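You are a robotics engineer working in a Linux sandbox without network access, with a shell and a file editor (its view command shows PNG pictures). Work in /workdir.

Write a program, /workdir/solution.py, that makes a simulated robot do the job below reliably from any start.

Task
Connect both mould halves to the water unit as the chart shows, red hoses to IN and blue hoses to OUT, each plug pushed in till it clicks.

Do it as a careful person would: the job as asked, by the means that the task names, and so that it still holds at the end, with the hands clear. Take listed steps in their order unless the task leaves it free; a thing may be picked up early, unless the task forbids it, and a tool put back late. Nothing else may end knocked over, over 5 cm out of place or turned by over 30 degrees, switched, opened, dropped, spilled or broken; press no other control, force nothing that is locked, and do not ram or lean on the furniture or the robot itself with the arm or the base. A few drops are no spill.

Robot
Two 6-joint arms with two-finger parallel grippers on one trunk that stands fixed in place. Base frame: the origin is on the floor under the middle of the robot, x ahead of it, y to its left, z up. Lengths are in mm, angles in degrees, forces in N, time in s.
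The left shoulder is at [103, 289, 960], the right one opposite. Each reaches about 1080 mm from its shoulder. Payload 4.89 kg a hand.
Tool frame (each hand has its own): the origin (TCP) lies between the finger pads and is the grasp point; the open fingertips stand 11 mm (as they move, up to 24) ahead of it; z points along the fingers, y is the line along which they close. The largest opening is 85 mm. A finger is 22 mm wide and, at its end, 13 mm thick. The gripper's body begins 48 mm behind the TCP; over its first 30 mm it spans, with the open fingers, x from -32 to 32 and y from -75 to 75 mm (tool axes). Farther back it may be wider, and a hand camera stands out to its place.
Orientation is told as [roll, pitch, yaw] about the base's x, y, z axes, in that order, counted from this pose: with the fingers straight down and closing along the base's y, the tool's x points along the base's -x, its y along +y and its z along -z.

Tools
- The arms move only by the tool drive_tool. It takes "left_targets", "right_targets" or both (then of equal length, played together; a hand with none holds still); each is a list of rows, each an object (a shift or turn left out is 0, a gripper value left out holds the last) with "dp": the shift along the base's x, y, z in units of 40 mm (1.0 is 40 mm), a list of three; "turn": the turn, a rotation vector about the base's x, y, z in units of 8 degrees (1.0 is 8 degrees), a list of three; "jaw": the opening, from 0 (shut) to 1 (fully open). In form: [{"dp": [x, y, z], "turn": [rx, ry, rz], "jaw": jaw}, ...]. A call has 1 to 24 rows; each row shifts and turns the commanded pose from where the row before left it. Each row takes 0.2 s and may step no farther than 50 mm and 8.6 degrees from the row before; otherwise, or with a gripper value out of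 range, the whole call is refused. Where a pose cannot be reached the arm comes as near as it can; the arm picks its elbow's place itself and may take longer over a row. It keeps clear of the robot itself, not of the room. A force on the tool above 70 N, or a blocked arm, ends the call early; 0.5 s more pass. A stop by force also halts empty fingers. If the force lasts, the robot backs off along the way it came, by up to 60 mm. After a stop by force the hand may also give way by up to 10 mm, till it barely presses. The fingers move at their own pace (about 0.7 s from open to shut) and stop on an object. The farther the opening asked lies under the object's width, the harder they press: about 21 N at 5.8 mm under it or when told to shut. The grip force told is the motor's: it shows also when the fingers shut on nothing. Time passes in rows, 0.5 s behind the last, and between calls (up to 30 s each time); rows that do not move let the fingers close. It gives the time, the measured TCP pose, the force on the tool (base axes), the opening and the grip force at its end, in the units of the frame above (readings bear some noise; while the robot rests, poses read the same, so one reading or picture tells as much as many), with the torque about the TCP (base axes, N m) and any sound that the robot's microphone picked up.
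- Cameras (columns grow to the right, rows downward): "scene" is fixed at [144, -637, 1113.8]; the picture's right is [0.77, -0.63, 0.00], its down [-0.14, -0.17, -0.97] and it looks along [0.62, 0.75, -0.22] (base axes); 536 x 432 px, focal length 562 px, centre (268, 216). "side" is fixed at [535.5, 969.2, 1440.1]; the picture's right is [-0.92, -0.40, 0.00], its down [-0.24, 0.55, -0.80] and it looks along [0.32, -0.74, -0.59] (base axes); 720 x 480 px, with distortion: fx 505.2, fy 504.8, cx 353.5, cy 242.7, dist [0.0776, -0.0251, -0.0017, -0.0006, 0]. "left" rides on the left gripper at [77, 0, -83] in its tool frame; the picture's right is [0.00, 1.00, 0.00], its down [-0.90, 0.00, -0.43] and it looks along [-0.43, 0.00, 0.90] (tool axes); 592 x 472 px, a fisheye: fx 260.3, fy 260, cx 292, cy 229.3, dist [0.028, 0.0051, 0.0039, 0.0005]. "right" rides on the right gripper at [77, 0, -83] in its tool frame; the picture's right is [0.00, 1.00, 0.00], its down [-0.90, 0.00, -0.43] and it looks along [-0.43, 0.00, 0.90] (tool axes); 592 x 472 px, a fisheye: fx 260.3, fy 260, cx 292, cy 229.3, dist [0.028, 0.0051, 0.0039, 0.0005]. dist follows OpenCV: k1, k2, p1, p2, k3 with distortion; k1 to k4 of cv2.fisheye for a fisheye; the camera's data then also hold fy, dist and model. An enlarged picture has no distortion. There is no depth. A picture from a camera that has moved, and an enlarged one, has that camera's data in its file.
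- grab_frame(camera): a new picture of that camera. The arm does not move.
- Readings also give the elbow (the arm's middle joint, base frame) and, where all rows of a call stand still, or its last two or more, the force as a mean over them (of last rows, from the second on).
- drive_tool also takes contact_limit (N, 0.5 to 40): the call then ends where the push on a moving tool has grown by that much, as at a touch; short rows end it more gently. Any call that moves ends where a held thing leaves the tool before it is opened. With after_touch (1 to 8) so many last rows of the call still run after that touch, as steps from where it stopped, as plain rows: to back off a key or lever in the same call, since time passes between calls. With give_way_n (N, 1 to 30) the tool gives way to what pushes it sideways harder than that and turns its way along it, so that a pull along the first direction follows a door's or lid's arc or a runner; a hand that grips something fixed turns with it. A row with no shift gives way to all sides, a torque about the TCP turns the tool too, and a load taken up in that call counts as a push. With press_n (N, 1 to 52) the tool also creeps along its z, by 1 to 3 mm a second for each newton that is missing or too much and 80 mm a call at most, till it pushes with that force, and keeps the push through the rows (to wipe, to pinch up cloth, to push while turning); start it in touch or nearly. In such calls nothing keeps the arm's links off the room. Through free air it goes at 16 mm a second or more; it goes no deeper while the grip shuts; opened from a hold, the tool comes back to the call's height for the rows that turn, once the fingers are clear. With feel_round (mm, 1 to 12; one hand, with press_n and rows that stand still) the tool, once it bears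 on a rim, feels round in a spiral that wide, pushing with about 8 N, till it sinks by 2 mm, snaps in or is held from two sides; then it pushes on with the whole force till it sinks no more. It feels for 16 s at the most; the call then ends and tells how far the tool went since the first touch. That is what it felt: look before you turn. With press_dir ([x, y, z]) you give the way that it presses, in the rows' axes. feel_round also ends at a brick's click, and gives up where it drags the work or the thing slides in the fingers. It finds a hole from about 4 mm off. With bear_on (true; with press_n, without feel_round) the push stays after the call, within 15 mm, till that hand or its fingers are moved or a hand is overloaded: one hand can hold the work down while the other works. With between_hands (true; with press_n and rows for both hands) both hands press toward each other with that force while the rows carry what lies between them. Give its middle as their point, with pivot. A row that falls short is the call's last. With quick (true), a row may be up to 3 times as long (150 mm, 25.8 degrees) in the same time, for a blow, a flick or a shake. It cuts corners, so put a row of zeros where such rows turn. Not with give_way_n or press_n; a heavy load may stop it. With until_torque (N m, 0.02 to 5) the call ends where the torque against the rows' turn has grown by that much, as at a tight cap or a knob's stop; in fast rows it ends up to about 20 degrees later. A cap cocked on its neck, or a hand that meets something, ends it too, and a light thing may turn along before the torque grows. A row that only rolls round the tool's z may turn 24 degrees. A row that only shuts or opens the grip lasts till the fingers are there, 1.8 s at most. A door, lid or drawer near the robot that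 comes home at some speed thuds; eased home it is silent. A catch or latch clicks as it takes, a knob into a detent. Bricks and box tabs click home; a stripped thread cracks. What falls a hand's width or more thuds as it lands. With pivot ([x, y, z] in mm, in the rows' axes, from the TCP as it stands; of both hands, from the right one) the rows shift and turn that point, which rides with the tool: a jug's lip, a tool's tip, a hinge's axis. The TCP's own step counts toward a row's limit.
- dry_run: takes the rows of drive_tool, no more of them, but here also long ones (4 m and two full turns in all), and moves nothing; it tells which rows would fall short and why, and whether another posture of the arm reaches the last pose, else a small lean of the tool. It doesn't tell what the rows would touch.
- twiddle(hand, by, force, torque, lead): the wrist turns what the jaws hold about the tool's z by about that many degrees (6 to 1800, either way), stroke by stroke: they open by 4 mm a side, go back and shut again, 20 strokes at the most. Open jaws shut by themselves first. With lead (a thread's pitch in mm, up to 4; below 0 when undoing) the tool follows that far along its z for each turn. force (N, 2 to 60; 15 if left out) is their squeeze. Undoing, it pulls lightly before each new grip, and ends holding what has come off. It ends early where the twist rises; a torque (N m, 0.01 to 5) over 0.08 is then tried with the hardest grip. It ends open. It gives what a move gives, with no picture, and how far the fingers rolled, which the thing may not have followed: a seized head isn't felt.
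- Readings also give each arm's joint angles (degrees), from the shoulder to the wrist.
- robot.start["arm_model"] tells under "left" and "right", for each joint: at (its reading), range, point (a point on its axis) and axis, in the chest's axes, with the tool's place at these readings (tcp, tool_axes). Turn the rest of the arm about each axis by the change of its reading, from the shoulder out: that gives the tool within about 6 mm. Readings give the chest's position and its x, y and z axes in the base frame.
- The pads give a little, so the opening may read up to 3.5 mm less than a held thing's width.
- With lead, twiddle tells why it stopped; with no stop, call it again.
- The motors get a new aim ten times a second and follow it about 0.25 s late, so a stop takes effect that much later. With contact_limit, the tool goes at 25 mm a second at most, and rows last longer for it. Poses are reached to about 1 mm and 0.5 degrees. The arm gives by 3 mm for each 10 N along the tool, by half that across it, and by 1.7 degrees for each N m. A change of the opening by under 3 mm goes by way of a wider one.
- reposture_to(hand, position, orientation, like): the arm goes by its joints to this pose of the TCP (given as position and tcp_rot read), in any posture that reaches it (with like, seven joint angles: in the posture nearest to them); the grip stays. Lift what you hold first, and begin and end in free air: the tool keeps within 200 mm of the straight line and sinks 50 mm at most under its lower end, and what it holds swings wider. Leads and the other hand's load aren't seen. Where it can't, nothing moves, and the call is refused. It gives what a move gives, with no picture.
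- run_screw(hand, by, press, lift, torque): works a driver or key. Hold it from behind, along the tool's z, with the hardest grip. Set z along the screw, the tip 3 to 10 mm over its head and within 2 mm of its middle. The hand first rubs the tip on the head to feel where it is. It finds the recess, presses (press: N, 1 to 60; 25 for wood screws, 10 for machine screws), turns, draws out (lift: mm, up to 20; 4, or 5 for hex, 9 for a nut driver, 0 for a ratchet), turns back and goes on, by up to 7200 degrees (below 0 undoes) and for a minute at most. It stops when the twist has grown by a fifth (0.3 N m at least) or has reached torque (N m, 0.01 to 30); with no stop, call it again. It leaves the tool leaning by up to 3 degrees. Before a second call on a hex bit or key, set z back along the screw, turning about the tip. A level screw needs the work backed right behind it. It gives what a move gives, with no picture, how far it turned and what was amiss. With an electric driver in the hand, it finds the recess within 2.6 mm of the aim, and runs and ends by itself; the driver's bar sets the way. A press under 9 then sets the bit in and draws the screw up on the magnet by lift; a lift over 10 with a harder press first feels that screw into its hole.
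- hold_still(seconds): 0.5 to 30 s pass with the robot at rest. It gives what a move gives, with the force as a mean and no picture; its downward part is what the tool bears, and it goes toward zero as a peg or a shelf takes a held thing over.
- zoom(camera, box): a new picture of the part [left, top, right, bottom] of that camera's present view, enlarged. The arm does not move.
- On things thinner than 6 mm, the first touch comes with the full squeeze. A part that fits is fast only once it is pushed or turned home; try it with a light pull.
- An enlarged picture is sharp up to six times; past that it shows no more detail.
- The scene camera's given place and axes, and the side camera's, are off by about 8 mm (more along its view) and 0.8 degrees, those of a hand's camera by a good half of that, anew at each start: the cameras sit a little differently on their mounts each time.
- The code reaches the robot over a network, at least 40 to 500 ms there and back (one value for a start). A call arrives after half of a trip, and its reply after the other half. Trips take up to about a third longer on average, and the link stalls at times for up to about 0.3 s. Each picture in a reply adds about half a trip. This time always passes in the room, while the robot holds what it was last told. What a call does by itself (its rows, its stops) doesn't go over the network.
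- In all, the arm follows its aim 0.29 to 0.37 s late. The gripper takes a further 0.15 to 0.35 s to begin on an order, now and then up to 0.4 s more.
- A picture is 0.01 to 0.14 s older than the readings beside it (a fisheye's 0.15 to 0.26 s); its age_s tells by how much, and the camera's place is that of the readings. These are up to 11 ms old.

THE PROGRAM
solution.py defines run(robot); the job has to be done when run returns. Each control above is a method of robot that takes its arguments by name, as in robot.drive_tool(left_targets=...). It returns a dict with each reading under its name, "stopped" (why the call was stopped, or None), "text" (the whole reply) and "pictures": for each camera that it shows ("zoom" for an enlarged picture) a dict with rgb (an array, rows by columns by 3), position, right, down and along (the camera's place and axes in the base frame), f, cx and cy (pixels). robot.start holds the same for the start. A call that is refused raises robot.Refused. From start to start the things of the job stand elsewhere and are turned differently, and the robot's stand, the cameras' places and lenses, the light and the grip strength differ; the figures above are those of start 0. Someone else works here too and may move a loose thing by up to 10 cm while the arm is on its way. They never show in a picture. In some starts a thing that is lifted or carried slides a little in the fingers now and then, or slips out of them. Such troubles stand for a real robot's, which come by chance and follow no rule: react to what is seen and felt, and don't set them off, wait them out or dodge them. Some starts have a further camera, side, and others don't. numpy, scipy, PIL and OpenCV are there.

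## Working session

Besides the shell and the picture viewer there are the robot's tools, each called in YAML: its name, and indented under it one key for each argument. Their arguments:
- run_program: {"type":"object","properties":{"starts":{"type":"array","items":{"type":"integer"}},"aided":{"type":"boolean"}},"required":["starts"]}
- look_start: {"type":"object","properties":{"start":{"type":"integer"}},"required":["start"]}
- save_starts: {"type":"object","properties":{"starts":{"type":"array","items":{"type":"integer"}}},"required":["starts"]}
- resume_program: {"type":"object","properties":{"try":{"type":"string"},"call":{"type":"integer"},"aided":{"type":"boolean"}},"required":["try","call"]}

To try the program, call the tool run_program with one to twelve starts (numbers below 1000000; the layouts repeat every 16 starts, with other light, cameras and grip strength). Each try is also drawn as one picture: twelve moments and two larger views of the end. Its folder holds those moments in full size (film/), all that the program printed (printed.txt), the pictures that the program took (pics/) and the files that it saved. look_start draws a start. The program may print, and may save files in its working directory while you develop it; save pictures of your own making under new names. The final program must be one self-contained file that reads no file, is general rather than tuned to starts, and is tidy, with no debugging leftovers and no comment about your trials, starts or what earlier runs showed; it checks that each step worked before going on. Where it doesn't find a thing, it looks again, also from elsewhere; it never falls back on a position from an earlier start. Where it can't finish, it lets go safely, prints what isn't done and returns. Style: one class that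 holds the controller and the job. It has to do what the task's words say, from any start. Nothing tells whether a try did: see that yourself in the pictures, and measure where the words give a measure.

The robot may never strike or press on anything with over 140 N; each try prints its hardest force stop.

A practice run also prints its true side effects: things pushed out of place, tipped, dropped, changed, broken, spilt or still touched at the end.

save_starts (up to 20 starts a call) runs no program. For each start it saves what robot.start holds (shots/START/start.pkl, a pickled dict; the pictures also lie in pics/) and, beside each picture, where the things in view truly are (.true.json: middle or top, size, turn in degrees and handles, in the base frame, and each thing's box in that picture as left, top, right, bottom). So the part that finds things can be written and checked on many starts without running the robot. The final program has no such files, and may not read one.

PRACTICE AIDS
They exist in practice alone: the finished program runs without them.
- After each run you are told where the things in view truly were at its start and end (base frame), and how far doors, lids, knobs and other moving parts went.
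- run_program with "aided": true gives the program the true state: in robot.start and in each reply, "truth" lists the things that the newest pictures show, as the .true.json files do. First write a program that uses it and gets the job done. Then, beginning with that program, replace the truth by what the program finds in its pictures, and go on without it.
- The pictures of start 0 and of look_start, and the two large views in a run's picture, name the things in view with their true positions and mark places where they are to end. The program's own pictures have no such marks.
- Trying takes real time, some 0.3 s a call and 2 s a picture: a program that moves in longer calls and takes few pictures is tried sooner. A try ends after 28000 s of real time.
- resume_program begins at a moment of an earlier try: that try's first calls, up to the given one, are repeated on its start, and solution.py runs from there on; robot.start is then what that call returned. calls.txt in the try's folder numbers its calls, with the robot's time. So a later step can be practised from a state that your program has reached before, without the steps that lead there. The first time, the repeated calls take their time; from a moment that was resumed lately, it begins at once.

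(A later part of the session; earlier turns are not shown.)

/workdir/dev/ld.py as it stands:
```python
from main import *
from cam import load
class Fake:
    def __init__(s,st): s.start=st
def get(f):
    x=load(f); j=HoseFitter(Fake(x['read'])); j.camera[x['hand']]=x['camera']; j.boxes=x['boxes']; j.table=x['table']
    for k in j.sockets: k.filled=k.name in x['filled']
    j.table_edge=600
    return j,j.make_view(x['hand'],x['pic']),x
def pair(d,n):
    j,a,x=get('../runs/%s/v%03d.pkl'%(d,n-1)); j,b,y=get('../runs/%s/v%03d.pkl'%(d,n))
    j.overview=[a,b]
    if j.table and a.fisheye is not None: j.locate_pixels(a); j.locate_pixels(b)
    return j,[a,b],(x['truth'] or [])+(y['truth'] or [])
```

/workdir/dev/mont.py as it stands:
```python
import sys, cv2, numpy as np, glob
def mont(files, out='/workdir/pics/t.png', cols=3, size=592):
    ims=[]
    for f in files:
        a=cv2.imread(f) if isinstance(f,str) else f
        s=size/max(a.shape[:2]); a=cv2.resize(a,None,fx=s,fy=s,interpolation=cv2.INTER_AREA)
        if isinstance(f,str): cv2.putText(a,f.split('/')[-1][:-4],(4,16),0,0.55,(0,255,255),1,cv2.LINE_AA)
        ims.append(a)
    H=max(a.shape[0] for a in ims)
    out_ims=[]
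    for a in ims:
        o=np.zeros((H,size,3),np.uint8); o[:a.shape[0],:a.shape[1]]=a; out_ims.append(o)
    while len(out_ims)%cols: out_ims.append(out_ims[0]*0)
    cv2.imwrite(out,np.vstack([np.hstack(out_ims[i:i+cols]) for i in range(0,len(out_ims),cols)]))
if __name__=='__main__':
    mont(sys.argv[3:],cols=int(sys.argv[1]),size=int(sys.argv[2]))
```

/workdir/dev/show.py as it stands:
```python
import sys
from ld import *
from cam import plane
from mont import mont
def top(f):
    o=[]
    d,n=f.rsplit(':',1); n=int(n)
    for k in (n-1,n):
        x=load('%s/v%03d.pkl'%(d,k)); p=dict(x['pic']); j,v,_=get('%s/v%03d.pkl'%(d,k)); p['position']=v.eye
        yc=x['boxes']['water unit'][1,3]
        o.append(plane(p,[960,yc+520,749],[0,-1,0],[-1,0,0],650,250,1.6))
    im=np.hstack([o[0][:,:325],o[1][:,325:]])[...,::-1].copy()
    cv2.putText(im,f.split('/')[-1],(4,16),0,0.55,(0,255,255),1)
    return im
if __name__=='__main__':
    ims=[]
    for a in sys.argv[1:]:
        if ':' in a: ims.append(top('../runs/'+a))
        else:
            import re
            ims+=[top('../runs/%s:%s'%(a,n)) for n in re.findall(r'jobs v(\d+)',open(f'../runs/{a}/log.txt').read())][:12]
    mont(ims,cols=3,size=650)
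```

View /workdir/runs/019_start49/film.png

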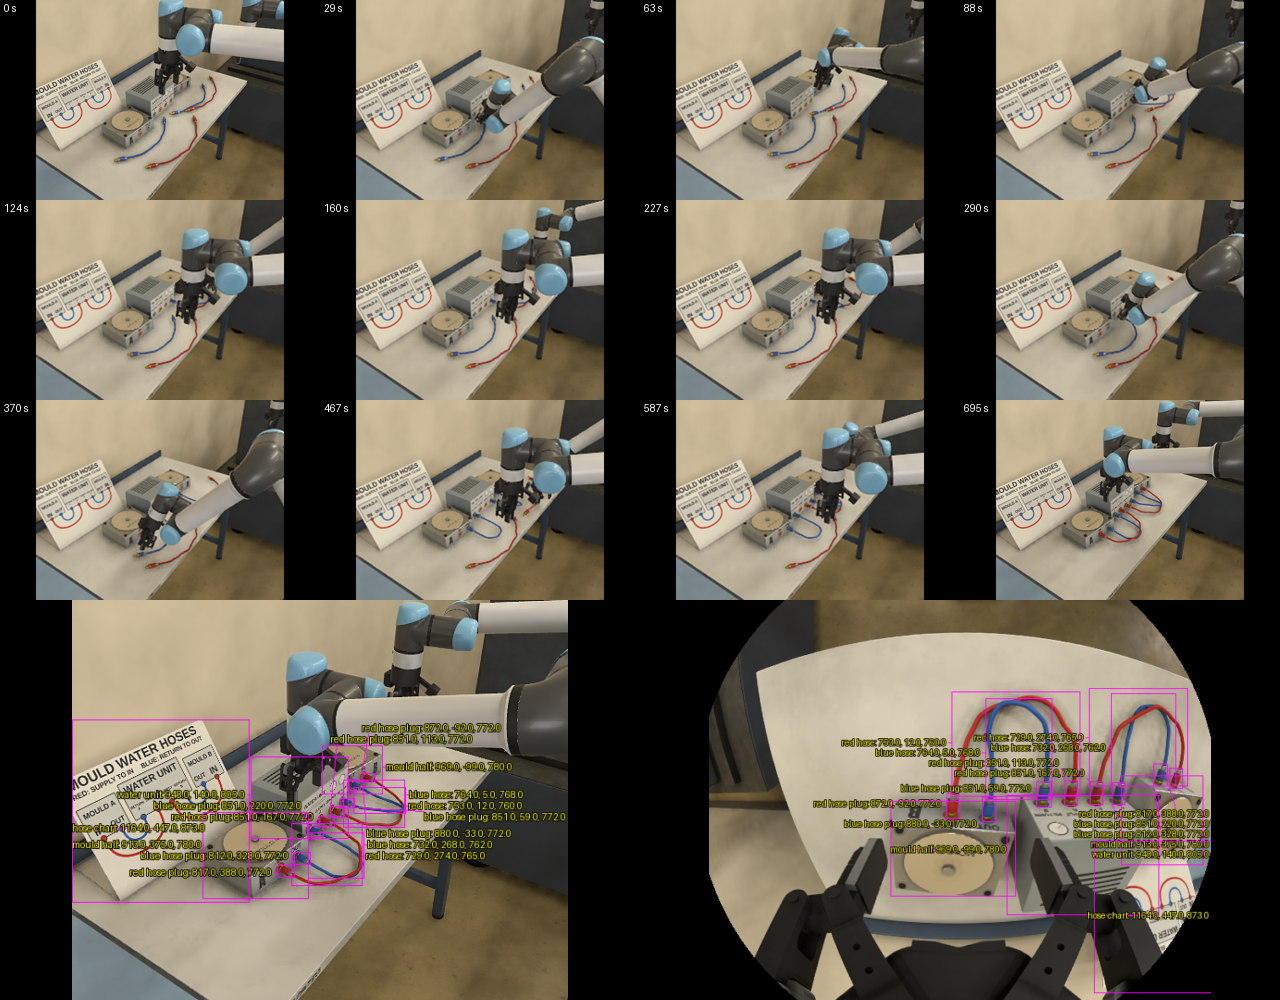

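run_program:
  starts: [54,57,59,60,64,65,67,71,72,77,79,81]
  aided: true

```text
start 54: the program ran to its end; ended at 683 s after 224 calls; force stops 0; side effects: none; picture: runs/020_start54/film.png
truly, at the start (base frame, mm): red hose middle [662.0, 362.0, 745.0]; red hose plug middle [708.0, 161.0, 749.0], turned -145.0 degrees; red hose plug middle [728.0, 557.0, 749.0], turned -41.0 degrees; blue hose middle [765.0, 407.0, 745.0]; blue hose plug middle [827.0, 240.0, 749.0], turned -138.0 degrees; blue hose plug middle [803.0, 581.0, 749.0], turned -34.0 degrees; red hose middle [714.0, -57.0, 745.0]; red hose plug middle [777.0, 139.0, 749.0], turned -40.0 degrees; red hose plug middle [765.0, -257.0, 749.0], turned -144.0 degrees; blue hose middle [779.0, -96.0, 745.0]; blue hose plug middle [815.0, 78.0, 749.0], turned -33.0 degrees; blue hose plug middle [843.0, -263.0, 749.0], turned -137.0 degrees
truly, at the end (base frame, mm): red hose middle [747.0, 320.0, 758.0]; red hose plug middle [860.0, 218.0, 772.0], turned -89.0 degrees; red hose plug middle [847.0, 435.0, 771.0], turned -84.0 degrees; blue hose middle [755.0, 317.0, 764.0]; blue hose plug middle [860.0, 271.0, 772.0], turned -88.0 degrees; blue hose plug middle [853.0, 376.0, 772.0], turned -86.0 degrees; red hose middle [749.0, 63.0, 760.0]; red hose plug middle [861.0, 164.0, 772.0], turned -89.0 degrees; red hose plug middle [852.0, -49.0, 772.0], turned -96.0 degrees; blue hose middle [757.0, 66.0, 765.0]; blue hose plug middle [861.0, 111.0, 772.0], turned -91.0 degrees; blue hose plug middle [858.0, 10.0, 772.0], turned -94.0 degrees; mould half middle [944.0, 440.0, 780.0], turned -85.0 degrees; mould half middle [949.0, -54.0, 780.0], turned -96.0 degrees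; water unit middle [958.0, 192.0, 805.0], turned -89.0 degrees; hose chart middle [1162.0, 510.0, 873.0], turned -91.0 degrees
Trying again, as there is no room for the fingers
shift; Trying again, as there is no room for the fingers
Trying again, as there is no room for the fingers
shift; Trying again, as there is no room for the fingers
Trying again, as there is no room for the fingers
shift; All eight plugs are clicked in.
t=682 pics=80 tries=14

start 57: the program ran to its end; ended at 489 s after 146 calls; force stops 0; side effects: none; picture: runs/020_start57/film.png
truly, at the start (base frame, mm): red hose middle [664.0, 376.0, 745.0]; red hose plug middle [744.0, 186.0, 749.0], turned -135.0 degrees; red hose plug middle [697.0, 580.0, 749.0], turned -31.0 degrees; blue hose middle [764.0, 367.0, 745.0]; blue hose plug middle [810.0, 195.0, 749.0], turned -143.0 degrees; blue hose plug middle [818.0, 536.0, 749.0], turned -39.0 degrees; red hose middle [671.0, -98.0, 745.0]; red hose plug middle [720.0, 102.0, 749.0], turned -36.0 degrees; red hose plug middle [736.0, -294.0, 749.0], turned -140.0 degrees; blue hose middle [772.0, -123.0, 745.0]; blue hose plug middle [807.0, 52.0, 749.0], turned -33.0 degrees; blue hose plug middle [837.0, -289.0, 749.0], turned -137.0 degrees
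truly, at the end (base frame, mm): red hose middle [742.0, 277.0, 758.0]; red hose plug middle [851.0, 167.0, 771.0], turned -91.0 degrees; red hose plug middle [844.0, 387.0, 772.0], turned -93.0 degrees; blue hose middle [745.0, 272.0, 764.0]; blue hose plug middle [851.0, 220.0, 772.0], turned -88.0 degrees; blue hose plug middle [841.0, 327.0, 772.0], turned -94.0 degrees; red hose middle [752.0, 8.0, 758.0]; red hose plug middle [851.0, 113.0, 772.0], turned -90.0 degrees; red hose plug middle [865.0, -108.0, 772.0], turned -102.0 degrees; blue hose middle [763.0, 7.0, 764.0]; blue hose plug middle [851.0, 60.0, 772.0], turned -92.0 degrees; blue hose plug middle [877.0, -49.0, 772.0], turned -100.0 degrees; mould half middle [941.0, 377.0, 780.0], turned -92.0 degrees; mould half middle [962.0, -122.0, 780.0], turned -101.0 degrees; water unit middle [948.0, 140.0, 805.0], turned -90.0 degrees
All eight plugs are clicked in.
t=488 pics=41 tries=8

start 59: the program ran to its end; ended at 582 s after 214 calls; force stops 0; side effects: none; picture: runs/020_start59/film.png
truly, at the start (base frame, mm): red hose middle [682.0, 396.0, 745.0]; red hose plug middle [729.0, 196.0, 749.0], turned -145.0 degrees; red hose plug middle [749.0, 591.0, 749.0], turned -41.0 degrees; blue hose middle [813.0, 424.0, 745.0]; blue hose plug middle [822.0, 247.0, 749.0], turned -155.0 degrees; blue hose plug middle [901.0, 579.0, 749.0], turned -51.0 degrees; red hose middle [662.0, -86.0, 745.0]; red hose plug middle [723.0, 111.0, 749.0], turned -39.0 degrees; red hose plug middle [715.0, -285.0, 749.0], turned -143.0 degrees; blue hose middle [791.0, -119.0, 745.0]; blue hose plug middle [798.0, 59.0, 749.0], turned -24.0 degrees; blue hose plug middle [881.0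, -272.0, 749.0], turned -128.0 degrees
truly, at the end (base frame, mm): red hose middle [745.0, 273.0, 759.0]; red hose plug middle [851.0, 167.0, 772.0], turned -90.0 degrees; red hose plug middle [853.0, 382.0, 771.0], turned -89.0 degrees; blue hose middle [751.0, 270.0, 767.0]; blue hose plug middle [851.0, 220.0, 772.0], turned -88.0 degrees; blue hose plug middle [855.0, 323.0, 772.0], turned -89.0 degrees; red hose middle [745.0, 10.0, 759.0]; red hose plug middle [851.0, 113.0, 772.0], turned -90.0 degrees; red hose plug middle [855.0, -95.0, 772.0], turned -92.0 degrees; blue hose middle [753.0, 13.0, 764.0]; blue hose plug middle [851.0, 60.0, 772.0], turned -92.0 degrees; blue hose plug middle [859.0, -35.0, 772.0], turned -92.0 degrees; mould half middle [950.0, 380.0, 780.0], turned -88.0 degrees; mould half middle [953.0, -95.0, 780.0], turned -93.0 degrees; water unit middle [948.0, 140.0, 805.0], turned -90.0 degrees; hose chart middle [1165.0, 451.0, 873.0], turned -89.0 degrees
Trying again, as the hand met something or lost the plug
Trying again, as there is no room for the fingers
shift; Trying again, as there is no room for the fingers
shift; All eight plugs are clicked in.
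t=582 pics=70 tries=12

start 60: the program ran to its end; ended at 492 s after 181 calls; force stops 0; side effects: none; picture: runs/020_start60/film.png
truly, at the start (base frame, mm): red hose middle [625.0, 286.0, 745.0]; red hose plug middle [683.0, 88.0, 749.0], turned -142.0 degrees; red hose plug middle [682.0, 484.0, 749.0], turned -38.0 degrees; blue hose middle [764.0, 377.0, 745.0]; blue hose plug middle [810.0, 205.0, 749.0], turned -144.0 degrees; blue hose plug middle [819.0, 547.0, 749.0], turned -40.0 degrees; red hose middle [695.0, -107.0, 745.0]; red hose plug middle [799.0, 70.0, 749.0], turned -53.0 degrees; red hose plug middle [700.0, -313.0, 749.0], turned -156.0 degrees; blue hose middle [769.0, -161.0, 745.0]; blue hose plug middle [810.0, 12.0, 749.0], turned -35.0 degrees; blue hose plug middle [827.0, -329.0, 749.0], turned -139.0 degrees
truly, at the end (base frame, mm): red hose middle [747.0, 216.0, 760.0]; red hose plug middle [858.0, 115.0, 772.0], turned -91.0 degrees; red hose plug middle [853.0, 325.0, 772.0], turned -85.0 degrees; blue hose middle [757.0, 213.0, 765.0]; blue hose plug middle [859.0, 169.0, 772.0], turned -89.0 degrees; blue hose plug middle [858.0, 265.0, 772.0], turned -87.0 degrees; red hose middle [755.0, -42.0, 758.0]; red hose plug middle [857.0, 61.0, 772.0], turned -91.0 degrees; red hose plug middle [867.0, -153.0, 772.0], turned -98.0 degrees; blue hose middle [764.0, -41.0, 765.0]; blue hose plug middle [856.0, 8.0, 772.0], turned -93.0 degrees; blue hose plug middle [875.0, -94.0, 772.0], turned -96.0 degrees; mould half middle [951.0, 328.0, 780.0], turned -85.0 degrees; mould half middle [964.0, -161.0, 780.0], turned -98.0 degrees; water unit middle [955.0, 86.0, 805.0], turned -91.0 degrees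; hose chart middle [1170.0, 408.0, 873.0], turned -94.0 degrees
Trying again, as the hand met something or lost the plug
Trying again, as the hand met something or lost the plug
All eight plugs are clicked in.
t=492 pics=55 tries=10

start 64: the program ran to its end; ended at 529 s after 180 calls; force stops 0; side effects: none; picture: runs/020_start64/film.png
truly, at the start (base frame, mm): red hose middle [629.0, 321.0, 745.0]; red hose plug middle [699.0, 127.0, 749.0], turned -138.0 degrees; red hose plug middle [673.0, 522.0, 749.0], turned -34.0 degrees; blue hose middle [771.0, 367.0, 745.0]; blue hose plug middle [811.0, 194.0, 749.0], turned -145.0 degrees; blue hose plug middle [831.0, 535.0, 749.0], turned -41.0 degrees; red hose middle [724.0, -90.0, 745.0]; red hose plug middle [781.0, 108.0, 749.0], turned -38.0 degrees; red hose plug middle [780.0, -288.0, 749.0], turned -142.0 degrees; blue hose middle [781.0, -81.0, 745.0]; blue hose plug middle [818.0, 94.0, 749.0], turned -34.0 degrees; blue hose plug middle [844.0, -247.0, 749.0], turned -138.0 degrees
truly, at the end (base frame, mm): red hose middle [737.0, 275.0, 760.0]; red hose plug middle [851.0, 167.0, 772.0], turned -90.0 degrees; red hose plug middle [833.0, 386.0, 772.0], turned -93.0 degrees; blue hose middle [740.0, 270.0, 767.0]; blue hose plug middle [851.0, 220.0, 772.0], turned -88.0 degrees; blue hose plug middle [831.0, 326.0, 772.0], turned -94.0 degrees; red hose middle [753.0, 9.0, 759.0]; red hose plug middle [851.0, 113.0, 772.0], turned -90.0 degrees; red hose plug middle [871.0, -92.0, 772.0], turned -92.0 degrees; blue hose middle [760.0, 10.0, 764.0]; blue hose plug middle [851.0, 59.0, 772.0], turned -92.0 degrees; blue hose plug middle [873.0, -33.0, 772.0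], turned -90.0 degrees; mould half middle [930.0, 377.0, 780.0], turned -92.0 degrees; mould half middle [968.0, -90.0, 780.0], turned -92.0 degrees; water unit middle [948.0, 140.0, 805.0], turned -90.0 degrees; hose chart middle [1157.0, 423.0, 873.0], turned -90.0 degrees
Trying again, as there is no room for the fingers
shift; All eight plugs are clicked in.
t=528 pics=56 tries=10

start 65: the program ran to its end; ended at 626 s after 214 calls; force stops 0; side effects: none; picture: runs/020_start65/film.png
truly, at the start (base frame, mm): red hose middle [622.0, 305.0, 745.0]; red hose plug middle [682.0, 108.0, 749.0], turned -141.0 degrees; red hose plug middle [675.0, 504.0, 749.0], turned -37.0 degrees; blue hose middle [759.0, 380.0, 745.0]; blue hose plug middle [808.0, 208.0, 749.0], turned -143.0 degrees; blue hose plug middle [811.0, 550.0, 749.0], turned -39.0 degrees; red hose middle [719.0, -155.0, 745.0]; red hose plug middle [744.0, 49.0, 749.0], turned -29.0 degrees; red hose plug middle [806.0, -342.0, 749.0], turned -133.0 degrees; blue hose middle [750.0, -51.0, 748.0]; blue hose plug middle [798.0, 122.0, 749.0], turned -37.0 degrees; blue hose plug middle [800.0, -220.0, 749.0], turned -142.0 degrees
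truly, at the end (base frame, mm): red hose middle [729.0, 274.0, 765.0]; red hose plug middle [851.0, 167.0, 772.0], turned -90.0 degrees; red hose plug middle [817.0, 388.0, 771.0], turned -94.0 degrees; blue hose middle [732.0, 268.0, 762.0]; blue hose plug middle [851.0, 220.0, 772.0], turned -88.0 degrees; blue hose plug middle [812.0, 328.0, 772.0], turned -95.0 degrees; red hose middle [753.0, 11.0, 758.0]; red hose plug middle [851.0, 113.0, 772.0], turned -90.0 degrees; red hose plug middle [872.0, -92.0, 771.0], turned -97.0 degrees; blue hose middle [764.0, 5.0, 768.0]; blue hose plug middle [851.0, 59.0, 772.0], turned -92.0 degrees; blue hose plug middle [879.0, -33.0, 772.0], turned -95.0 degrees; mould half middle [913.0, 375.0, 780.0], turned -95.0 degrees; mould half middle [969.0, -99.0, 780.0], turned -97.0 degrees; water unit middle [948.0, 140.0, 805.0], turned -90.0 degrees; hose chart middle [1164.0, 447.0, 873.0], turned -94.0 degrees
shift; Trying again, as the hand met something or lost the plug
Trying again, as the hand met something or lost the plug
Trying again, as the hand met something or lost the plug
All eight plugs are clicked in.
t=625 pics=66 tries=12

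start 67: the program ran to its end; ended at 490 s after 160 calls; force stops 0; side effects: none; picture: runs/020_start67/film.png
truly, at the start (base frame, mm): red hose middle [702.0, 408.0, 745.0]; red hose plug middle [745.0, 206.0, 749.0], turned -146.0 degrees; red hose plug middle [773.0, 601.0, 749.0], turned -42.0 degrees; blue hose middle [791.0, 429.0, 745.0]; blue hose plug middle [820.0, 253.0, 749.0], turned -149.0 degrees; blue hose plug middle [861.0, 592.0, 749.0], turned -45.0 degrees; red hose middle [658.0, -111.0, 745.0]; red hose plug middle [683.0, 94.0, 749.0], turned -29.0 degrees; red hose plug middle [745.0, -297.0, 749.0], turned -133.0 degrees; blue hose middle [762.0, -131.0, 745.0]; blue hose plug middle [801.0, 43.0, 749.0], turned -34.0 degrees; blue hose plug middle [824.0, -298.0, 749.0], turned -138.0 degrees
truly, at the end (base frame, mm): red hose middle [751.0, 281.0, 760.0]; red hose plug middle [851.0, 167.0, 772.0], turned -90.0 degrees; red hose plug middle [860.0, 393.0, 772.0], turned -89.0 degrees; blue hose middle [755.0, 278.0, 765.0]; blue hose plug middle [851.0, 220.0, 772.0], turned -88.0 degrees; blue hose plug middle [861.0, 334.0, 772.0], turned -91.0 degrees; red hose middle [763.0, 27.0, 758.0]; red hose plug middle [851.0, 113.0, 772.0], turned -90.0 degrees; red hose plug middle [892.0, -75.0, 771.0], turned -116.0 degrees; blue hose middle [789.0, 16.0, 759.0]; blue hose plug middle [851.0, 59.0, 772.0], turned -91.0 degrees; blue hose plug middle [918.0, -22.0, 771.0], turned -113.0 degrees; mould half middle [957.0, 390.0, 780.0], turned -89.0 degrees; mould half middle [980.0, -116.0, 780.0], turned -118.0 degrees; water unit middle [948.0, 140.0, 805.0], turned -90.0 degrees; hose chart middle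 [1175.0, 430.0, 873.0], turned -92.0 degrees
shift; All eight plugs are clicked in.
t=490 pics=45 tries=9

start 71: the program ran to its end; ended at 1616 s after 759 calls; force stops 0; side effects: none; picture: runs/020_start71/film.png
truly, at the start (base frame, mm): red hose middle [653.0, 303.0, 745.0]; red hose plug middle [712.0, 106.0, 749.0], turned -141.0 degrees; red hose plug middle [709.0, 502.0, 749.0], turned -37.0 degrees; blue hose middle [804.0, 392.0, 745.0]; blue hose plug middle [815.0, 214.0, 749.0], turned -155.0 degrees; blue hose plug middle [890.0, 547.0, 749.0], turned -51.0 degrees; red hose middle [643.0, -8.0, 747.0]; red hose plug middle [692.0, 192.0, 750.0], turned -37.0 degrees; red hose plug middle [710.0, -203.0, 749.0], turned -140.0 degrees; blue hose middle [767.0, -115.0, 745.0]; blue hose plug middle [817.0, 56.0, 749.0], turned -38.0 degrees; blue hose plug middle [818.0, -285.0, 749.0], turned -142.0 degrees
truly, at the end (base frame, mm): red hose middle [742.0, 118.0, 758.0]; red hose plug middle [851.0, 166.0, 772.0], turned -88.0 degrees; red hose plug middle [851.0, 113.0, 772.0], turned -91.0 degrees; blue hose middle [742.0, 257.0, 767.0]; blue hose plug middle [851.0, 220.0, 772.0], turned -88.0 degrees; blue hose plug middle [836.0, 312.0, 772.0], turned -85.0 degrees; red hose middle [741.0, 222.0, 773.0]; red hose plug middle [640.0, 90.0, 750.0], turned 103.0 degrees; red hose plug middle [830.0, 370.0, 772.0], turned 99.0 degrees; blue hose middle [764.0, 2.0, 763.0]; blue hose plug middle [851.0, 59.0, 772.0], turned -92.0 degrees; blue hose plug middle [879.0, -46.0, 772.0], turned -90.0 degrees; mould half middle [927.0, 377.0, 780.0], turned -83.0 degrees; water unit middle [948.0, 140.0, 805.0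], turned -90.0 degrees; hose chart middle [1171.0, 398.0, 873.0], turned -88.0 degrees
shift; shift; Trying again, as the hose is no longer where it was seen
shift; Trying again, as the hose is no longer where it was seen
shift; Trying again, as the hose is no longer where it was seen
shift; Trying again, as the hose is no longer where it was seen
shift; Trying again, as the hose is no longer where it was seen
shift; Trying again, as the hose is no longer where it was seen
shift; Trying again, as the hose is no longer where it was seen
shift; Trying again, as the hose is no longer where it was seen
shift; Trying again, as the hose is no longer where it was seen
shift; Trying again, as the hose is no longer where it was seen
shift; Trying again, as the hose is no longer where it was seen
shift; Trying again, as the hose is no longer where it was seen
shift; Trying again, as the hose is no longer where it was seen
shift; Trying again, as the hose is no longer where it was seen
shift; Trying again, as the hose is no longer where it was seen
shift; Trying again, as the hose is no longer where it was seen
shift; Trying again, as the hose is no longer where it was seen
shift; Trying again, as the hose is no longer where it was seen
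shift; Trying again, as the hose is no longer where it was seen
shift; Trying again, as the hose is no longer where it was seen
shift; Trying again, as the hose is no longer where it was seen
shift; Trying again, as the hose is no longer where it was seen
shift; Trying again, as the hose is no longer where it was seen
shift; Trying again, as the hose is no longer where it was seen
shift; Trying again, as the hose is no longer where it was seen
shift; Trying again, as the hose is no longer where it was seen
shift; Trying again, as the hose is no longer where it was seen
shift; Trying again, as the hose is no longer where it was seen
shift; Trying again, as the hose is no longer where it was seen
shift; Trying again, as the hose is no longer where it was seen
shift; Trying again, as the hose is no longer where it was seen
shift; Trying again, as the hose is no longer where it was seen
Not connected: IN B
t=1616 pics=395 tries=40

start 72: the program ran to its end; ended at 460 s after 157 calls; force stops 0; side effects: none; picture: runs/020_start72/film.png
truly, at the start (base frame, mm): red hose middle [727.0, 375.0, 745.0]; red hose plug middle [784.0, 177.0, 749.0], turned -142.0 degrees; red hose plug middle [784.0, 573.0, 749.0], turned -38.0 degrees; blue hose middle [768.0, 375.0, 745.0]; blue hose plug middle [818.0, 204.0, 749.0], turned -142.0 degrees; blue hose plug middle [818.0, 546.0, 749.0], turned -38.0 degrees; red hose middle [644.0, 18.0, 745.0]; red hose plug middle [691.0, 219.0, 749.0], turned -35.0 degrees; red hose plug middle [711.0, -176.0, 749.0], turned -139.0 degrees; blue hose middle [754.0, -130.0, 745.0]; blue hose plug middle [816.0, 36.0, 749.0], turned -42.0 degrees; blue hose plug middle [791.0, -305.0, 749.0], turned -146.0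 degrees
truly, at the end (base frame, mm): red hose middle [733.0, 259.0, 756.0]; red hose plug middle [851.0, 166.0, 772.0], turned -90.0 degrees; red hose plug middle [830.0, 372.0, 771.0], turned -80.0 degrees; blue hose middle [743.0, 257.0, 766.0]; blue hose plug middle [851.0, 220.0, 772.0], turned -88.0 degrees; blue hose plug middle [840.0, 313.0, 772.0], turned -83.0 degrees; red hose middle [757.0, 9.0, 758.0]; red hose plug middle [851.0, 113.0, 772.0], turned -90.0 degrees; red hose plug middle [878.0, -97.0, 772.0], turned -97.0 degrees; blue hose middle [768.0, 8.0, 764.0]; blue hose plug middle [851.0, 59.0, 772.0], turned -92.0 degrees; blue hose plug middle [887.0, -38.0, 772.0], turned -97.0 degrees; mould half middle [927.0, 383.0, 780.0], turned -81.0 degrees; mould half middle [975.0, -106.0, 780.0], turned -99.0 degrees; water unit middle [948.0, 140.0, 805.0], turned -90.0 degrees; hose chart middle [1159.0, 426.0, 873.0], turned -90.0 degrees
shift; All eight plugs are clicked in.
t=460 pics=44 tries=9

start 77: the program ran to its end; ended at 511 s after 168 calls; force stops 0; side effects: none; picture: runs/020_start77/film.png
truly, at the start (base frame, mm): red hose middle [616.0, 337.0, 745.0]; red hose plug middle [647.0, 133.0, 749.0], turned -149.0 degrees; red hose plug middle [698.0, 526.0, 749.0], turned -46.0 degrees; blue hose middle [760.0, 387.0, 745.0]; blue hose plug middle [801.0, 214.0, 749.0], turned -145.0 degrees; blue hose plug middle [819.0, 555.0, 749.0], turned -41.0 degrees; red hose middle [845.0, -208.0, 745.0]; red hose plug middle [839.0, -2.0, 749.0], turned -21.0 degrees; red hose plug middle [957.0, -381.0, 749.0], turned -125.0 degrees; blue hose middle [717.0, -62.0, 745.0]; blue hose plug middle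 [714.0, 116.0, 749.0], turned -21.0 degrees; blue hose plug middle [816.0, -211.0, 749.0], turned -125.0 degrees; mould half middle [932.0, 382.0, 780.0], turned -81.0 degrees
truly, at the end (base frame, mm): red hose middle [741.0, 258.0, 759.0]; red hose plug middle [864.0, 167.0, 771.0], turned -90.0 degrees; red hose plug middle [835.0, 372.0, 772.0], turned -81.0 degrees; blue hose middle [753.0, 254.0, 765.0]; blue hose plug middle [865.0, 220.0, 772.0], turned -88.0 degrees; blue hose plug middle [845.0, 313.0, 772.0], turned -82.0 degrees; red hose middle [775.0, 13.0, 759.0]; red hose plug middle [864.0, 113.0, 772.0], turned -91.0 degrees; red hose plug middle [898.0, -92.0, 772.0], turned -97.0 degrees; blue hose middle [784.0, 8.0, 765.0]; blue hose plug middle [863.0, 59.0, 772.0], turned -92.0 degrees; blue hose plug middle [906.0, -33.0, 772.0], turned -95.0 degrees; mould half middle [932.0, 382.0, 780.0], turned -81.0 degrees; mould half middle [995.0, -100.0, 780.0], turned -98.0 degrees; water unit middle [961.0, 139.0, 805.0], turned -91.0 degrees; hose chart middle [1170.0, 464.0, 873.0], turned -93.0 degrees
shift; All eight plugs are clicked in.
t=510 pics=48 tries=9

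start 79: the program ran to its end; ended at 1596 s after 726 calls; force stops 0; side effects: none; picture: runs/020_start79/film.png
truly, at the start (base frame, mm): red hose middle [621.0, 201.0, 746.0]; red hose plug middle [643.0, -5.0, 750.0], turned -153.0 degrees; red hose plug middle [708.0, 389.0, 749.0], turned -47.0 degrees; blue hose middle [763.0, 327.0, 745.0]; blue hose plug middle [806.0, 154.0, 749.0], turned -144.0 degrees; blue hose plug middle [820.0, 495.0, 749.0], turned -40.0 degrees; red hose middle [635.0, -41.0, 745.0]; red hose plug middle [711.0, 151.0, 749.0], turned -44.0 degrees; red hose plug middle [671.0, -243.0, 749.0], turned -148.0 degrees; blue hose middle [765.0, -96.0, 745.0]; blue hose plug middle [817.0, 75.0, 749.0], turned -38.0 degrees; blue hose plug middle [814.0, -267.0, 749.0], turned -142.0 degrees
truly, at the end (base frame, mm): red hose middle [661.0, 185.0, 743.0]; red hose plug middle [852.0, 121.0, 772.0], turned -88.0 degrees; red hose plug middle [545.0, 267.0, 617.0], turned 35.0 degrees; blue hose middle [739.0, 219.0, 768.0]; blue hose plug middle [850.0, 174.0, 772.0], turned -85.0 degrees; blue hose plug middle [826.0, 274.0, 772.0], turned -88.0 degrees; red hose middle [750.0, -46.0, 760.0]; red hose plug middle [855.0, 67.0, 772.0], turned -87.0 degrees; red hose plug middle [857.0, -154.0, 772.0], turned -87.0 degrees; blue hose middle [754.0, -42.0, 765.0]; blue hose plug middle [857.0, 14.0, 772.0], turned -90.0 degrees; blue hose plug middle [855.0, -94.0, 772.0], turned -86.0 degrees; mould half middle [919.0, 335.0, 780.0], turned -86.0 degrees; water unit middle [951.0, 98.0, 805.0], turned -88.0 degrees
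Trying again, as there is no room for the fingers
shift; shift; shift; shift; Trying again, as there is no room for the fingers
shift; shift; shift; Trying again, as there is no room for the fingers
shift; Trying again, as there is no room for the fingers
shift; shift; Trying again, as the hose is no longer where it was seen
shift; Trying again, as there is no room for the fingers
shift; Trying again, as there is no room for the fingers
shift; shift; shift; Trying again, as the hose is no longer where it was seen
shift; Trying again, as the hose is no longer where it was seen
shift; Trying again, as the hose is no longer where it was seen
shift; Trying again, as there is no room for the fingers
shift; Trying again, as the hose is no longer where it was seen
shift; shift; Trying again, as there is no room for the fingers
shift; Trying again, as there is no room for the fingers
shift; Trying again, as there is no room for the fingers
shift; Trying again, as there is no room for the fingers
shift; Trying again, as the hose is no longer where it was seen
shift; Trying again, as the hose is no longer where it was seen
shift; Trying again, as there is no room for the fingers
shift; shift; shift; shift; shift; Not connected: IN A
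t=1596 pics=318 tries=40

start 81: the program ran to its end; ended at 703 s after 251 calls; force stops 0; side effects: none; picture: runs/020_start81/film.png
truly, at the start (base frame, mm): red hose middle [622.0, 305.0, 745.0]; red hose plug middle [682.0, 108.0, 749.0], turned -141.0 degrees; red hose plug middle [675.0, 504.0, 749.0], turned -37.0 degrees; blue hose middle [759.0, 380.0, 745.0]; blue hose plug middle [808.0, 208.0, 749.0], turned -143.0 degrees; blue hose plug middle [811.0, 550.0, 749.0], turned -39.0 degrees; red hose middle [719.0, -155.0, 745.0]; red hose plug middle [744.0, 49.0, 749.0], turned -29.0 degrees; red hose plug middle [806.0, -342.0, 749.0], turned -133.0 degrees; blue hose middle [750.0, -51.0, 748.0]; blue hose plug middle [798.0, 122.0, 749.0], turned -37.0 degrees; blue hose plug middle [800.0, -220.0, 749.0], turned -142.0 degrees
truly, at the end (base frame, mm): red hose middle [727.0, 274.0, 762.0]; red hose plug middle [851.0, 167.0, 772.0], turned -91.0 degrees; red hose plug middle [816.0, 387.0, 772.0], turned -93.0 degrees; blue hose middle [733.0, 274.0, 762.0]; blue hose plug middle [851.0, 220.0, 772.0], turned -88.0 degrees; blue hose plug middle [812.0, 329.0, 772.0], turned -97.0 degrees; red hose middle [753.0, 12.0, 758.0]; red hose plug middle [851.0, 113.0, 771.0], turned -90.0 degrees; red hose plug middle [872.0, -92.0, 772.0], turned -97.0 degrees; blue hose middle [764.0, 5.0, 768.0]; blue hose plug middle [851.0, 59.0, 772.0], turned -92.0 degrees; blue hose plug middle [879.0, -33.0, 772.0], turned -95.0 degrees; mould half middle [913.0, 375.0, 780.0], turned -95.0 degrees; mould half middle [969.0, -99.0, 780.0], turned -97.0 degrees; water unit middle [948.0, 140.0, 805.0], turned -90.0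 degrees; hose chart middle [1164.0, 447.0, 873.0], turned -94.0 degrees
Trying again, as the hand met something or lost the plug
shift; Trying again, as the hand met something or lost the plug
shift; shoulder; Trying again, as the hand met something or lost the plug
All eight plugs are clicked in.
t=702 pics=75 tries=13
```

```bash
cd /workdir/runs; for s in 71 79; do echo == $s; grep -E "survey|jobs|CHOSE|SHIFT|SETBACK|pop|regrasp|connect" 020_start$s/log.txt | cut -c1-220 | head -62 | awk '{print}' | tail -48; done
```

```text
== 71
 178.8  SHIFT [-20.0, 0.0, 0.0] -20.0
 178.8 CHOSE right red way H at [667.3, -146.5] yaw -59 lean [0.0, 0.0] open 17 room 147.4 merit 26.0 True
 193.2  regrasp v023 way H at [668.4, -145.9] yaw -60 lean [0.0, 0.0] open 17 room 146.1 merit 26.0 True
 219.6 jobs v025 SUPPLY A [[709, 106, -52, 97], [710, 498, 52, 100]] | SUPPLY B [[689, 196, 52, 94], [671, -212, -64, 100]] | OUT B [[741, -199, -52, 99]]
 219.6 CHOSE right blue way C at [737.3, -194.1] yaw -52 lean [-25.0, 0.0] open 28 room 96.1 merit 26.0 True
 231.6  regrasp v026 way C at [738.7, -192.8] yaw -52 lean [-25.0, 0.0] open 28 room 94.7 merit 26.0 True
 238.7  connect OUT B
 275.5 jobs v030 SUPPLY A [[711, 106, -54, 97], [709, 498, 54, 100]] | SUPPLY B [[690, 197, 52, 94], [671, -211, -62, 100]]
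 275.5 CHOSE left red way C at [707.0, 110.9] yaw -54 lean [-25.0, 0.0] open 28 room 100.4 merit 26.0 True
 287.6  regrasp v031 way C at [707.7, 109.0] yaw -51 lean [-25.0, 0.0] open 28 room 102.9 merit 26.0 True
 295.1  connect SUPPLY A
 335.7 jobs v038 IN A [[720, -183, -124, 100]] | SUPPLY B [[694, 476, 66, 100], [848, 136, -20, 0]]
 335.7 CHOSE left red way C at [722.9, -178.3] yaw -89 lean [-25.0, 0.0] open 38 room 87.5 merit 21.4 True
 347.6  regrasp v039 way C at [724.0, -178.7] yaw -92 lean [-25.0, 0.0] open 38 room 85.2 merit 20.8 True
 354.9  connect IN A
 412.3 jobs v044 SUPPLY B [[688, 483, 70, 100], [707, 445, 28, 98]]
 412.3 CHOSE left red way C at [686.3, 476.9] yaw 88 lean [-25.0, 0.0] open 33 room 67.3 merit 23.0 True
 423.6  regrasp v045 way C at [684.1, 480.4] yaw 97 lean [-25.0, -0.0] open 36 room 65.8 merit 19.2 True
 433.3  connect SUPPLY B
 485.5 jobs v053 IN B [[835, 421, 24, 0]]
 485.5  SHIFT [-90.9, -7.5, 0.0] 35.0
 485.5 CHOSE left red way H at [786.8, 400.2] yaw 21 lean [0.0, 0.0] open 17 room 10.9 merit 26.0 True
 496.8  SETBACK Setback('the hose is no longer where it was seen')
 522.0 jobs v064 IN B [[831, 416, 24, 0]]
 522.0  SHIFT [-86.1, -26.1, 0.0] 35.0
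 522.0 CHOSE left red way H at [762.6, 382.8] yaw 41 lean [0.0, 0.0] open 17 room 23.3 merit 26.0 True
 533.4  SETBACK Setback('the hose is no longer where it was seen')
 558.5 jobs v075 IN B [[834, 417, 18, 0]]
 558.5  SHIFT [-79.2, -34.3, 0.0] 35.0
 558.5 CHOSE left red way H at [748.0, 372.1] yaw 49 lean [0.0, 0.0] open 17 room 32.3 merit 26.0 True
 569.5  SETBACK Setback('the hose is no longer where it was seen')
 594.6 jobs v086 IN B [[834, 409, 12, 0]]
 594.6  SHIFT [-91.1, -7.9, 0.0] 35.0
 594.6 CHOSE left red way H at [784.2, 396.6] yaw 20 lean [0.0, 0.0] open 17 room 14.0 merit 26.0 True
 605.7  SETBACK Setback('the hose is no longer where it was seen')
 630.5 jobs v097 IN B [[829, 414, 20, 0]]
 630.5  SHIFT [-86.1, -27.4, 0.0] 35.0
 630.5 CHOSE left red way H at [761.0, 382.2] yaw 41 lean [0.0, 0.0] open 17 room 25.5 merit 26.0 True
 641.7  SETBACK Setback('the hose is no longer where it was seen')
 667.1 jobs v108 IN B [[833, 418, 20, 0]]
 667.1  SHIFT [-79.0, -32.4, 0.0] 35.0
 667.1 CHOSE left red way H at [746.4, 370.7] yaw 50 lean [0.0, 0.0] open 17 room 33.3 merit 26.0 True
 678.4  SETBACK Setback('the hose is no longer where it was seen')
 703.6 jobs v119 IN B [[824, 419, 30, 0]]
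 703.6  SHIFT [-89.2, -12.8, 0.0] 35.0
 703.6 CHOSE left red way H at [778.0, 394.2] yaw 27 lean [0.0, 0.0] open 17 room 16.3 merit 26.0 True
 714.7  SETBACK Setback('the hose is no longer where it was seen')
 738.9 jobs v130 IN B [[832, 419, 24, 0]]
== 79
 182.7 CHOSE left blue way C at [753.3, 425.7] yaw 50 lean [-25.0, 0.0] open 28 room 26.6 merit 26.0 True
 195.2  regrasp v025 way C at [753.9, 424.9] yaw 49 lean [-25.0, 0.0] open 28 room 27.5 merit 26.0 True
 203.0  connect OUT A
 234.9 jobs v028 SUPPLY A [[643, -10, -64, 100], [706, 388, 42, 99]] | SUPPLY B [[711, 143, 46, 99], [670, -247, -60, 100]]
 234.9 CHOSE left red way C at [707.0, 138.4] yaw 55 lean [-25.0, 0.0] open 31 room 104.8 merit 25.3 True
 246.5  regrasp v029 way C at [707.0, 146.1] yaw 46 lean [-25.0, -0.0] open 28 room 113.5 merit 5.0 False
 246.5  SETBACK Setback('there is no room for the fingers')
 262.1 jobs v031 SUPPLY A [[643, -11, -66, 100], [706, 389, 42, 100]] | SUPPLY B [[710, 142, 48, 99], [669, -247, -58, 100]]
 262.1  SHIFT [0.0, -60.0, 0.0] 20.0
 262.1 CHOSE right red way P at [706.0, 137.3] yaw 48 lean [-25.0, 0.0] open 28 room 113.0 merit 26.0 True
 275.6  regrasp v036 way P at [707.5, 144.8] yaw 73 lean [-25.0, 0.0] open 36 room 89.9 merit 23.8 True
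 305.6 jobs v038 SUPPLY A [[686, -83, -62, 99], [701, 336, 62, 100]] | SUPPLY B [[710, 89, 70, 97], [669, -332, -76, 100]]
 305.6 CHOSE left red way C at [707.9, 83.6] yaw 70 lean [-25.0, -0.0] open 28 room 94.1 merit 26.0 True
 317.2  regrasp v039 way C at [709.1, 90.5] yaw 70 lean [-25.0, 0.0] open 28 room 92.7 merit 26.0 True
 324.4  connect SUPPLY B
 361.4 jobs v043 SUPPLY A [[712, -58, -52, 81], [702, 336, 54, 100]] | IN B [[670, -258, -78, 100]]
 361.4 CHOSE right red way C at [668.9, -252.1] yaw -78 lean [-25.0, 0.0] open 28 room 128.4 merit 26.0 True
 373.3  regrasp v044 way C at [669.5, -246.8] yaw -76 lean [-25.0, 0.0] open 28 room 128.4 merit 26.0 True
 380.6  connect IN B
 413.2 jobs v047 SUPPLY A [[723, -57, -50, 81], [701, 337, 50, 100]]
 413.2  SHIFT [0.0, -100.0, 0.0] -20.0
 413.2 CHOSE right red way H at [646.4, 48.2] yaw -66 lean [0.0, 0.0] open 17 room 147.4 merit 26.0 True
 424.9  regrasp v048 way H at [647.8, 48.8] yaw -57 lean [0.0, 0.0] open 20 room 149.3 merit 25.3 True
 454.5 jobs v050 SUPPLY A [[753, -126, -30, 85], [665, 245, 60, 99]]
 454.5  SHIFT [-20.0, -20.0, 0.0] -20.0
 454.5 CHOSE right red way H at [650.9, -52.6] yaw -49 lean [0.0, 0.0] open 17 room 149.1 merit 26.0 True
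 465.7  regrasp v051 way H at [651.9, -51.8] yaw -47 lean [0.0, 0.0] open 17 room 151.0 merit 24.3 True
 490.9 jobs v053 SUPPLY A [[739, -112, -18, 89], [650, 221, 46, 100]]
 490.9  SHIFT [-20.0, -40.0, 0.0] -20.0
 490.9 CHOSE right red way H at [677.0, -92.3] yaw -35 lean [0.0, 0.0] open 17 room 130.2 merit 26.0 True
 502.4  regrasp v054 way H at [679.8, -88.4] yaw -29 lean [0.0, 0.0] open 17 room 134.2 merit 5.0 False
 502.4  SETBACK Setback('there is no room for the fingers')
 516.8 jobs v056 SUPPLY A [[739, -114, -20, 89], [648, 222, 48, 98]]
 516.8  SHIFT [-40.0, -20.0, 0.0] -20.0
 516.8 CHOSE right red way H at [657.7, -77.0] yaw -35 lean [0.0, 0.0] open 17 room 151.4 merit 26.0 True
 529.3  regrasp v061 way H at [658.4, -76.0] yaw -31 lean [0.0, 0.0] open 12 room 154.5 merit 23.7 True
 556.6 jobs v063 SUPPLY A [[679, -164, -38, 100], [648, 222, 50, 98]]
 556.6 CHOSE left red way C at [674.4, -160.3] yaw -38 lean [-25.0, 0.0] open 28 room 150.8 merit 26.0 True
 567.5  regrasp v064 way C at [673.7, -155.7] yaw -41 lean [-25.0, -0.0] open 28 room 148.0 merit 26.0 True
 574.6  connect SUPPLY A
 613.2 jobs v067 IN A [[602, 385, 78, 94]]
 613.2  SHIFT [48.4, 25.0, 0.0] -25.0
 613.2 CHOSE left red way H at [616.4, 241.3] yaw -61 lean [0.0, 0.0] open 17 room 149.1 merit 26.0 True
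 624.3  regrasp v068 way H at [617.8, 242.1] yaw -60 lean [0.0, 0.0] open 17 room 148.1 merit 26.0 True
 655.0 jobs v074 IN A [[602, 287, 63, 0]]
 655.0  SHIFT [44.2, 50.5, 0.0] -45.0
 655.0 CHOSE left red way H at [665.8, 144.8] yaw -19 lean [0.0, 0.0] open 17 room 138.8 merit 26.0 True
 665.1  regrasp v075 way H at [668.8, 153.2] yaw -17 lean [0.0, 0.0] open 17 room 137.5 merit 14.0 False
```

```bash
cd /workdir/dev; python3 show.py 020_start71; cp ../pics/t.png ../pics/t71.png; python3 show.py 020_start79; cp ../pics/t.png ../pics/t79.png
```

```text
(no output)
```

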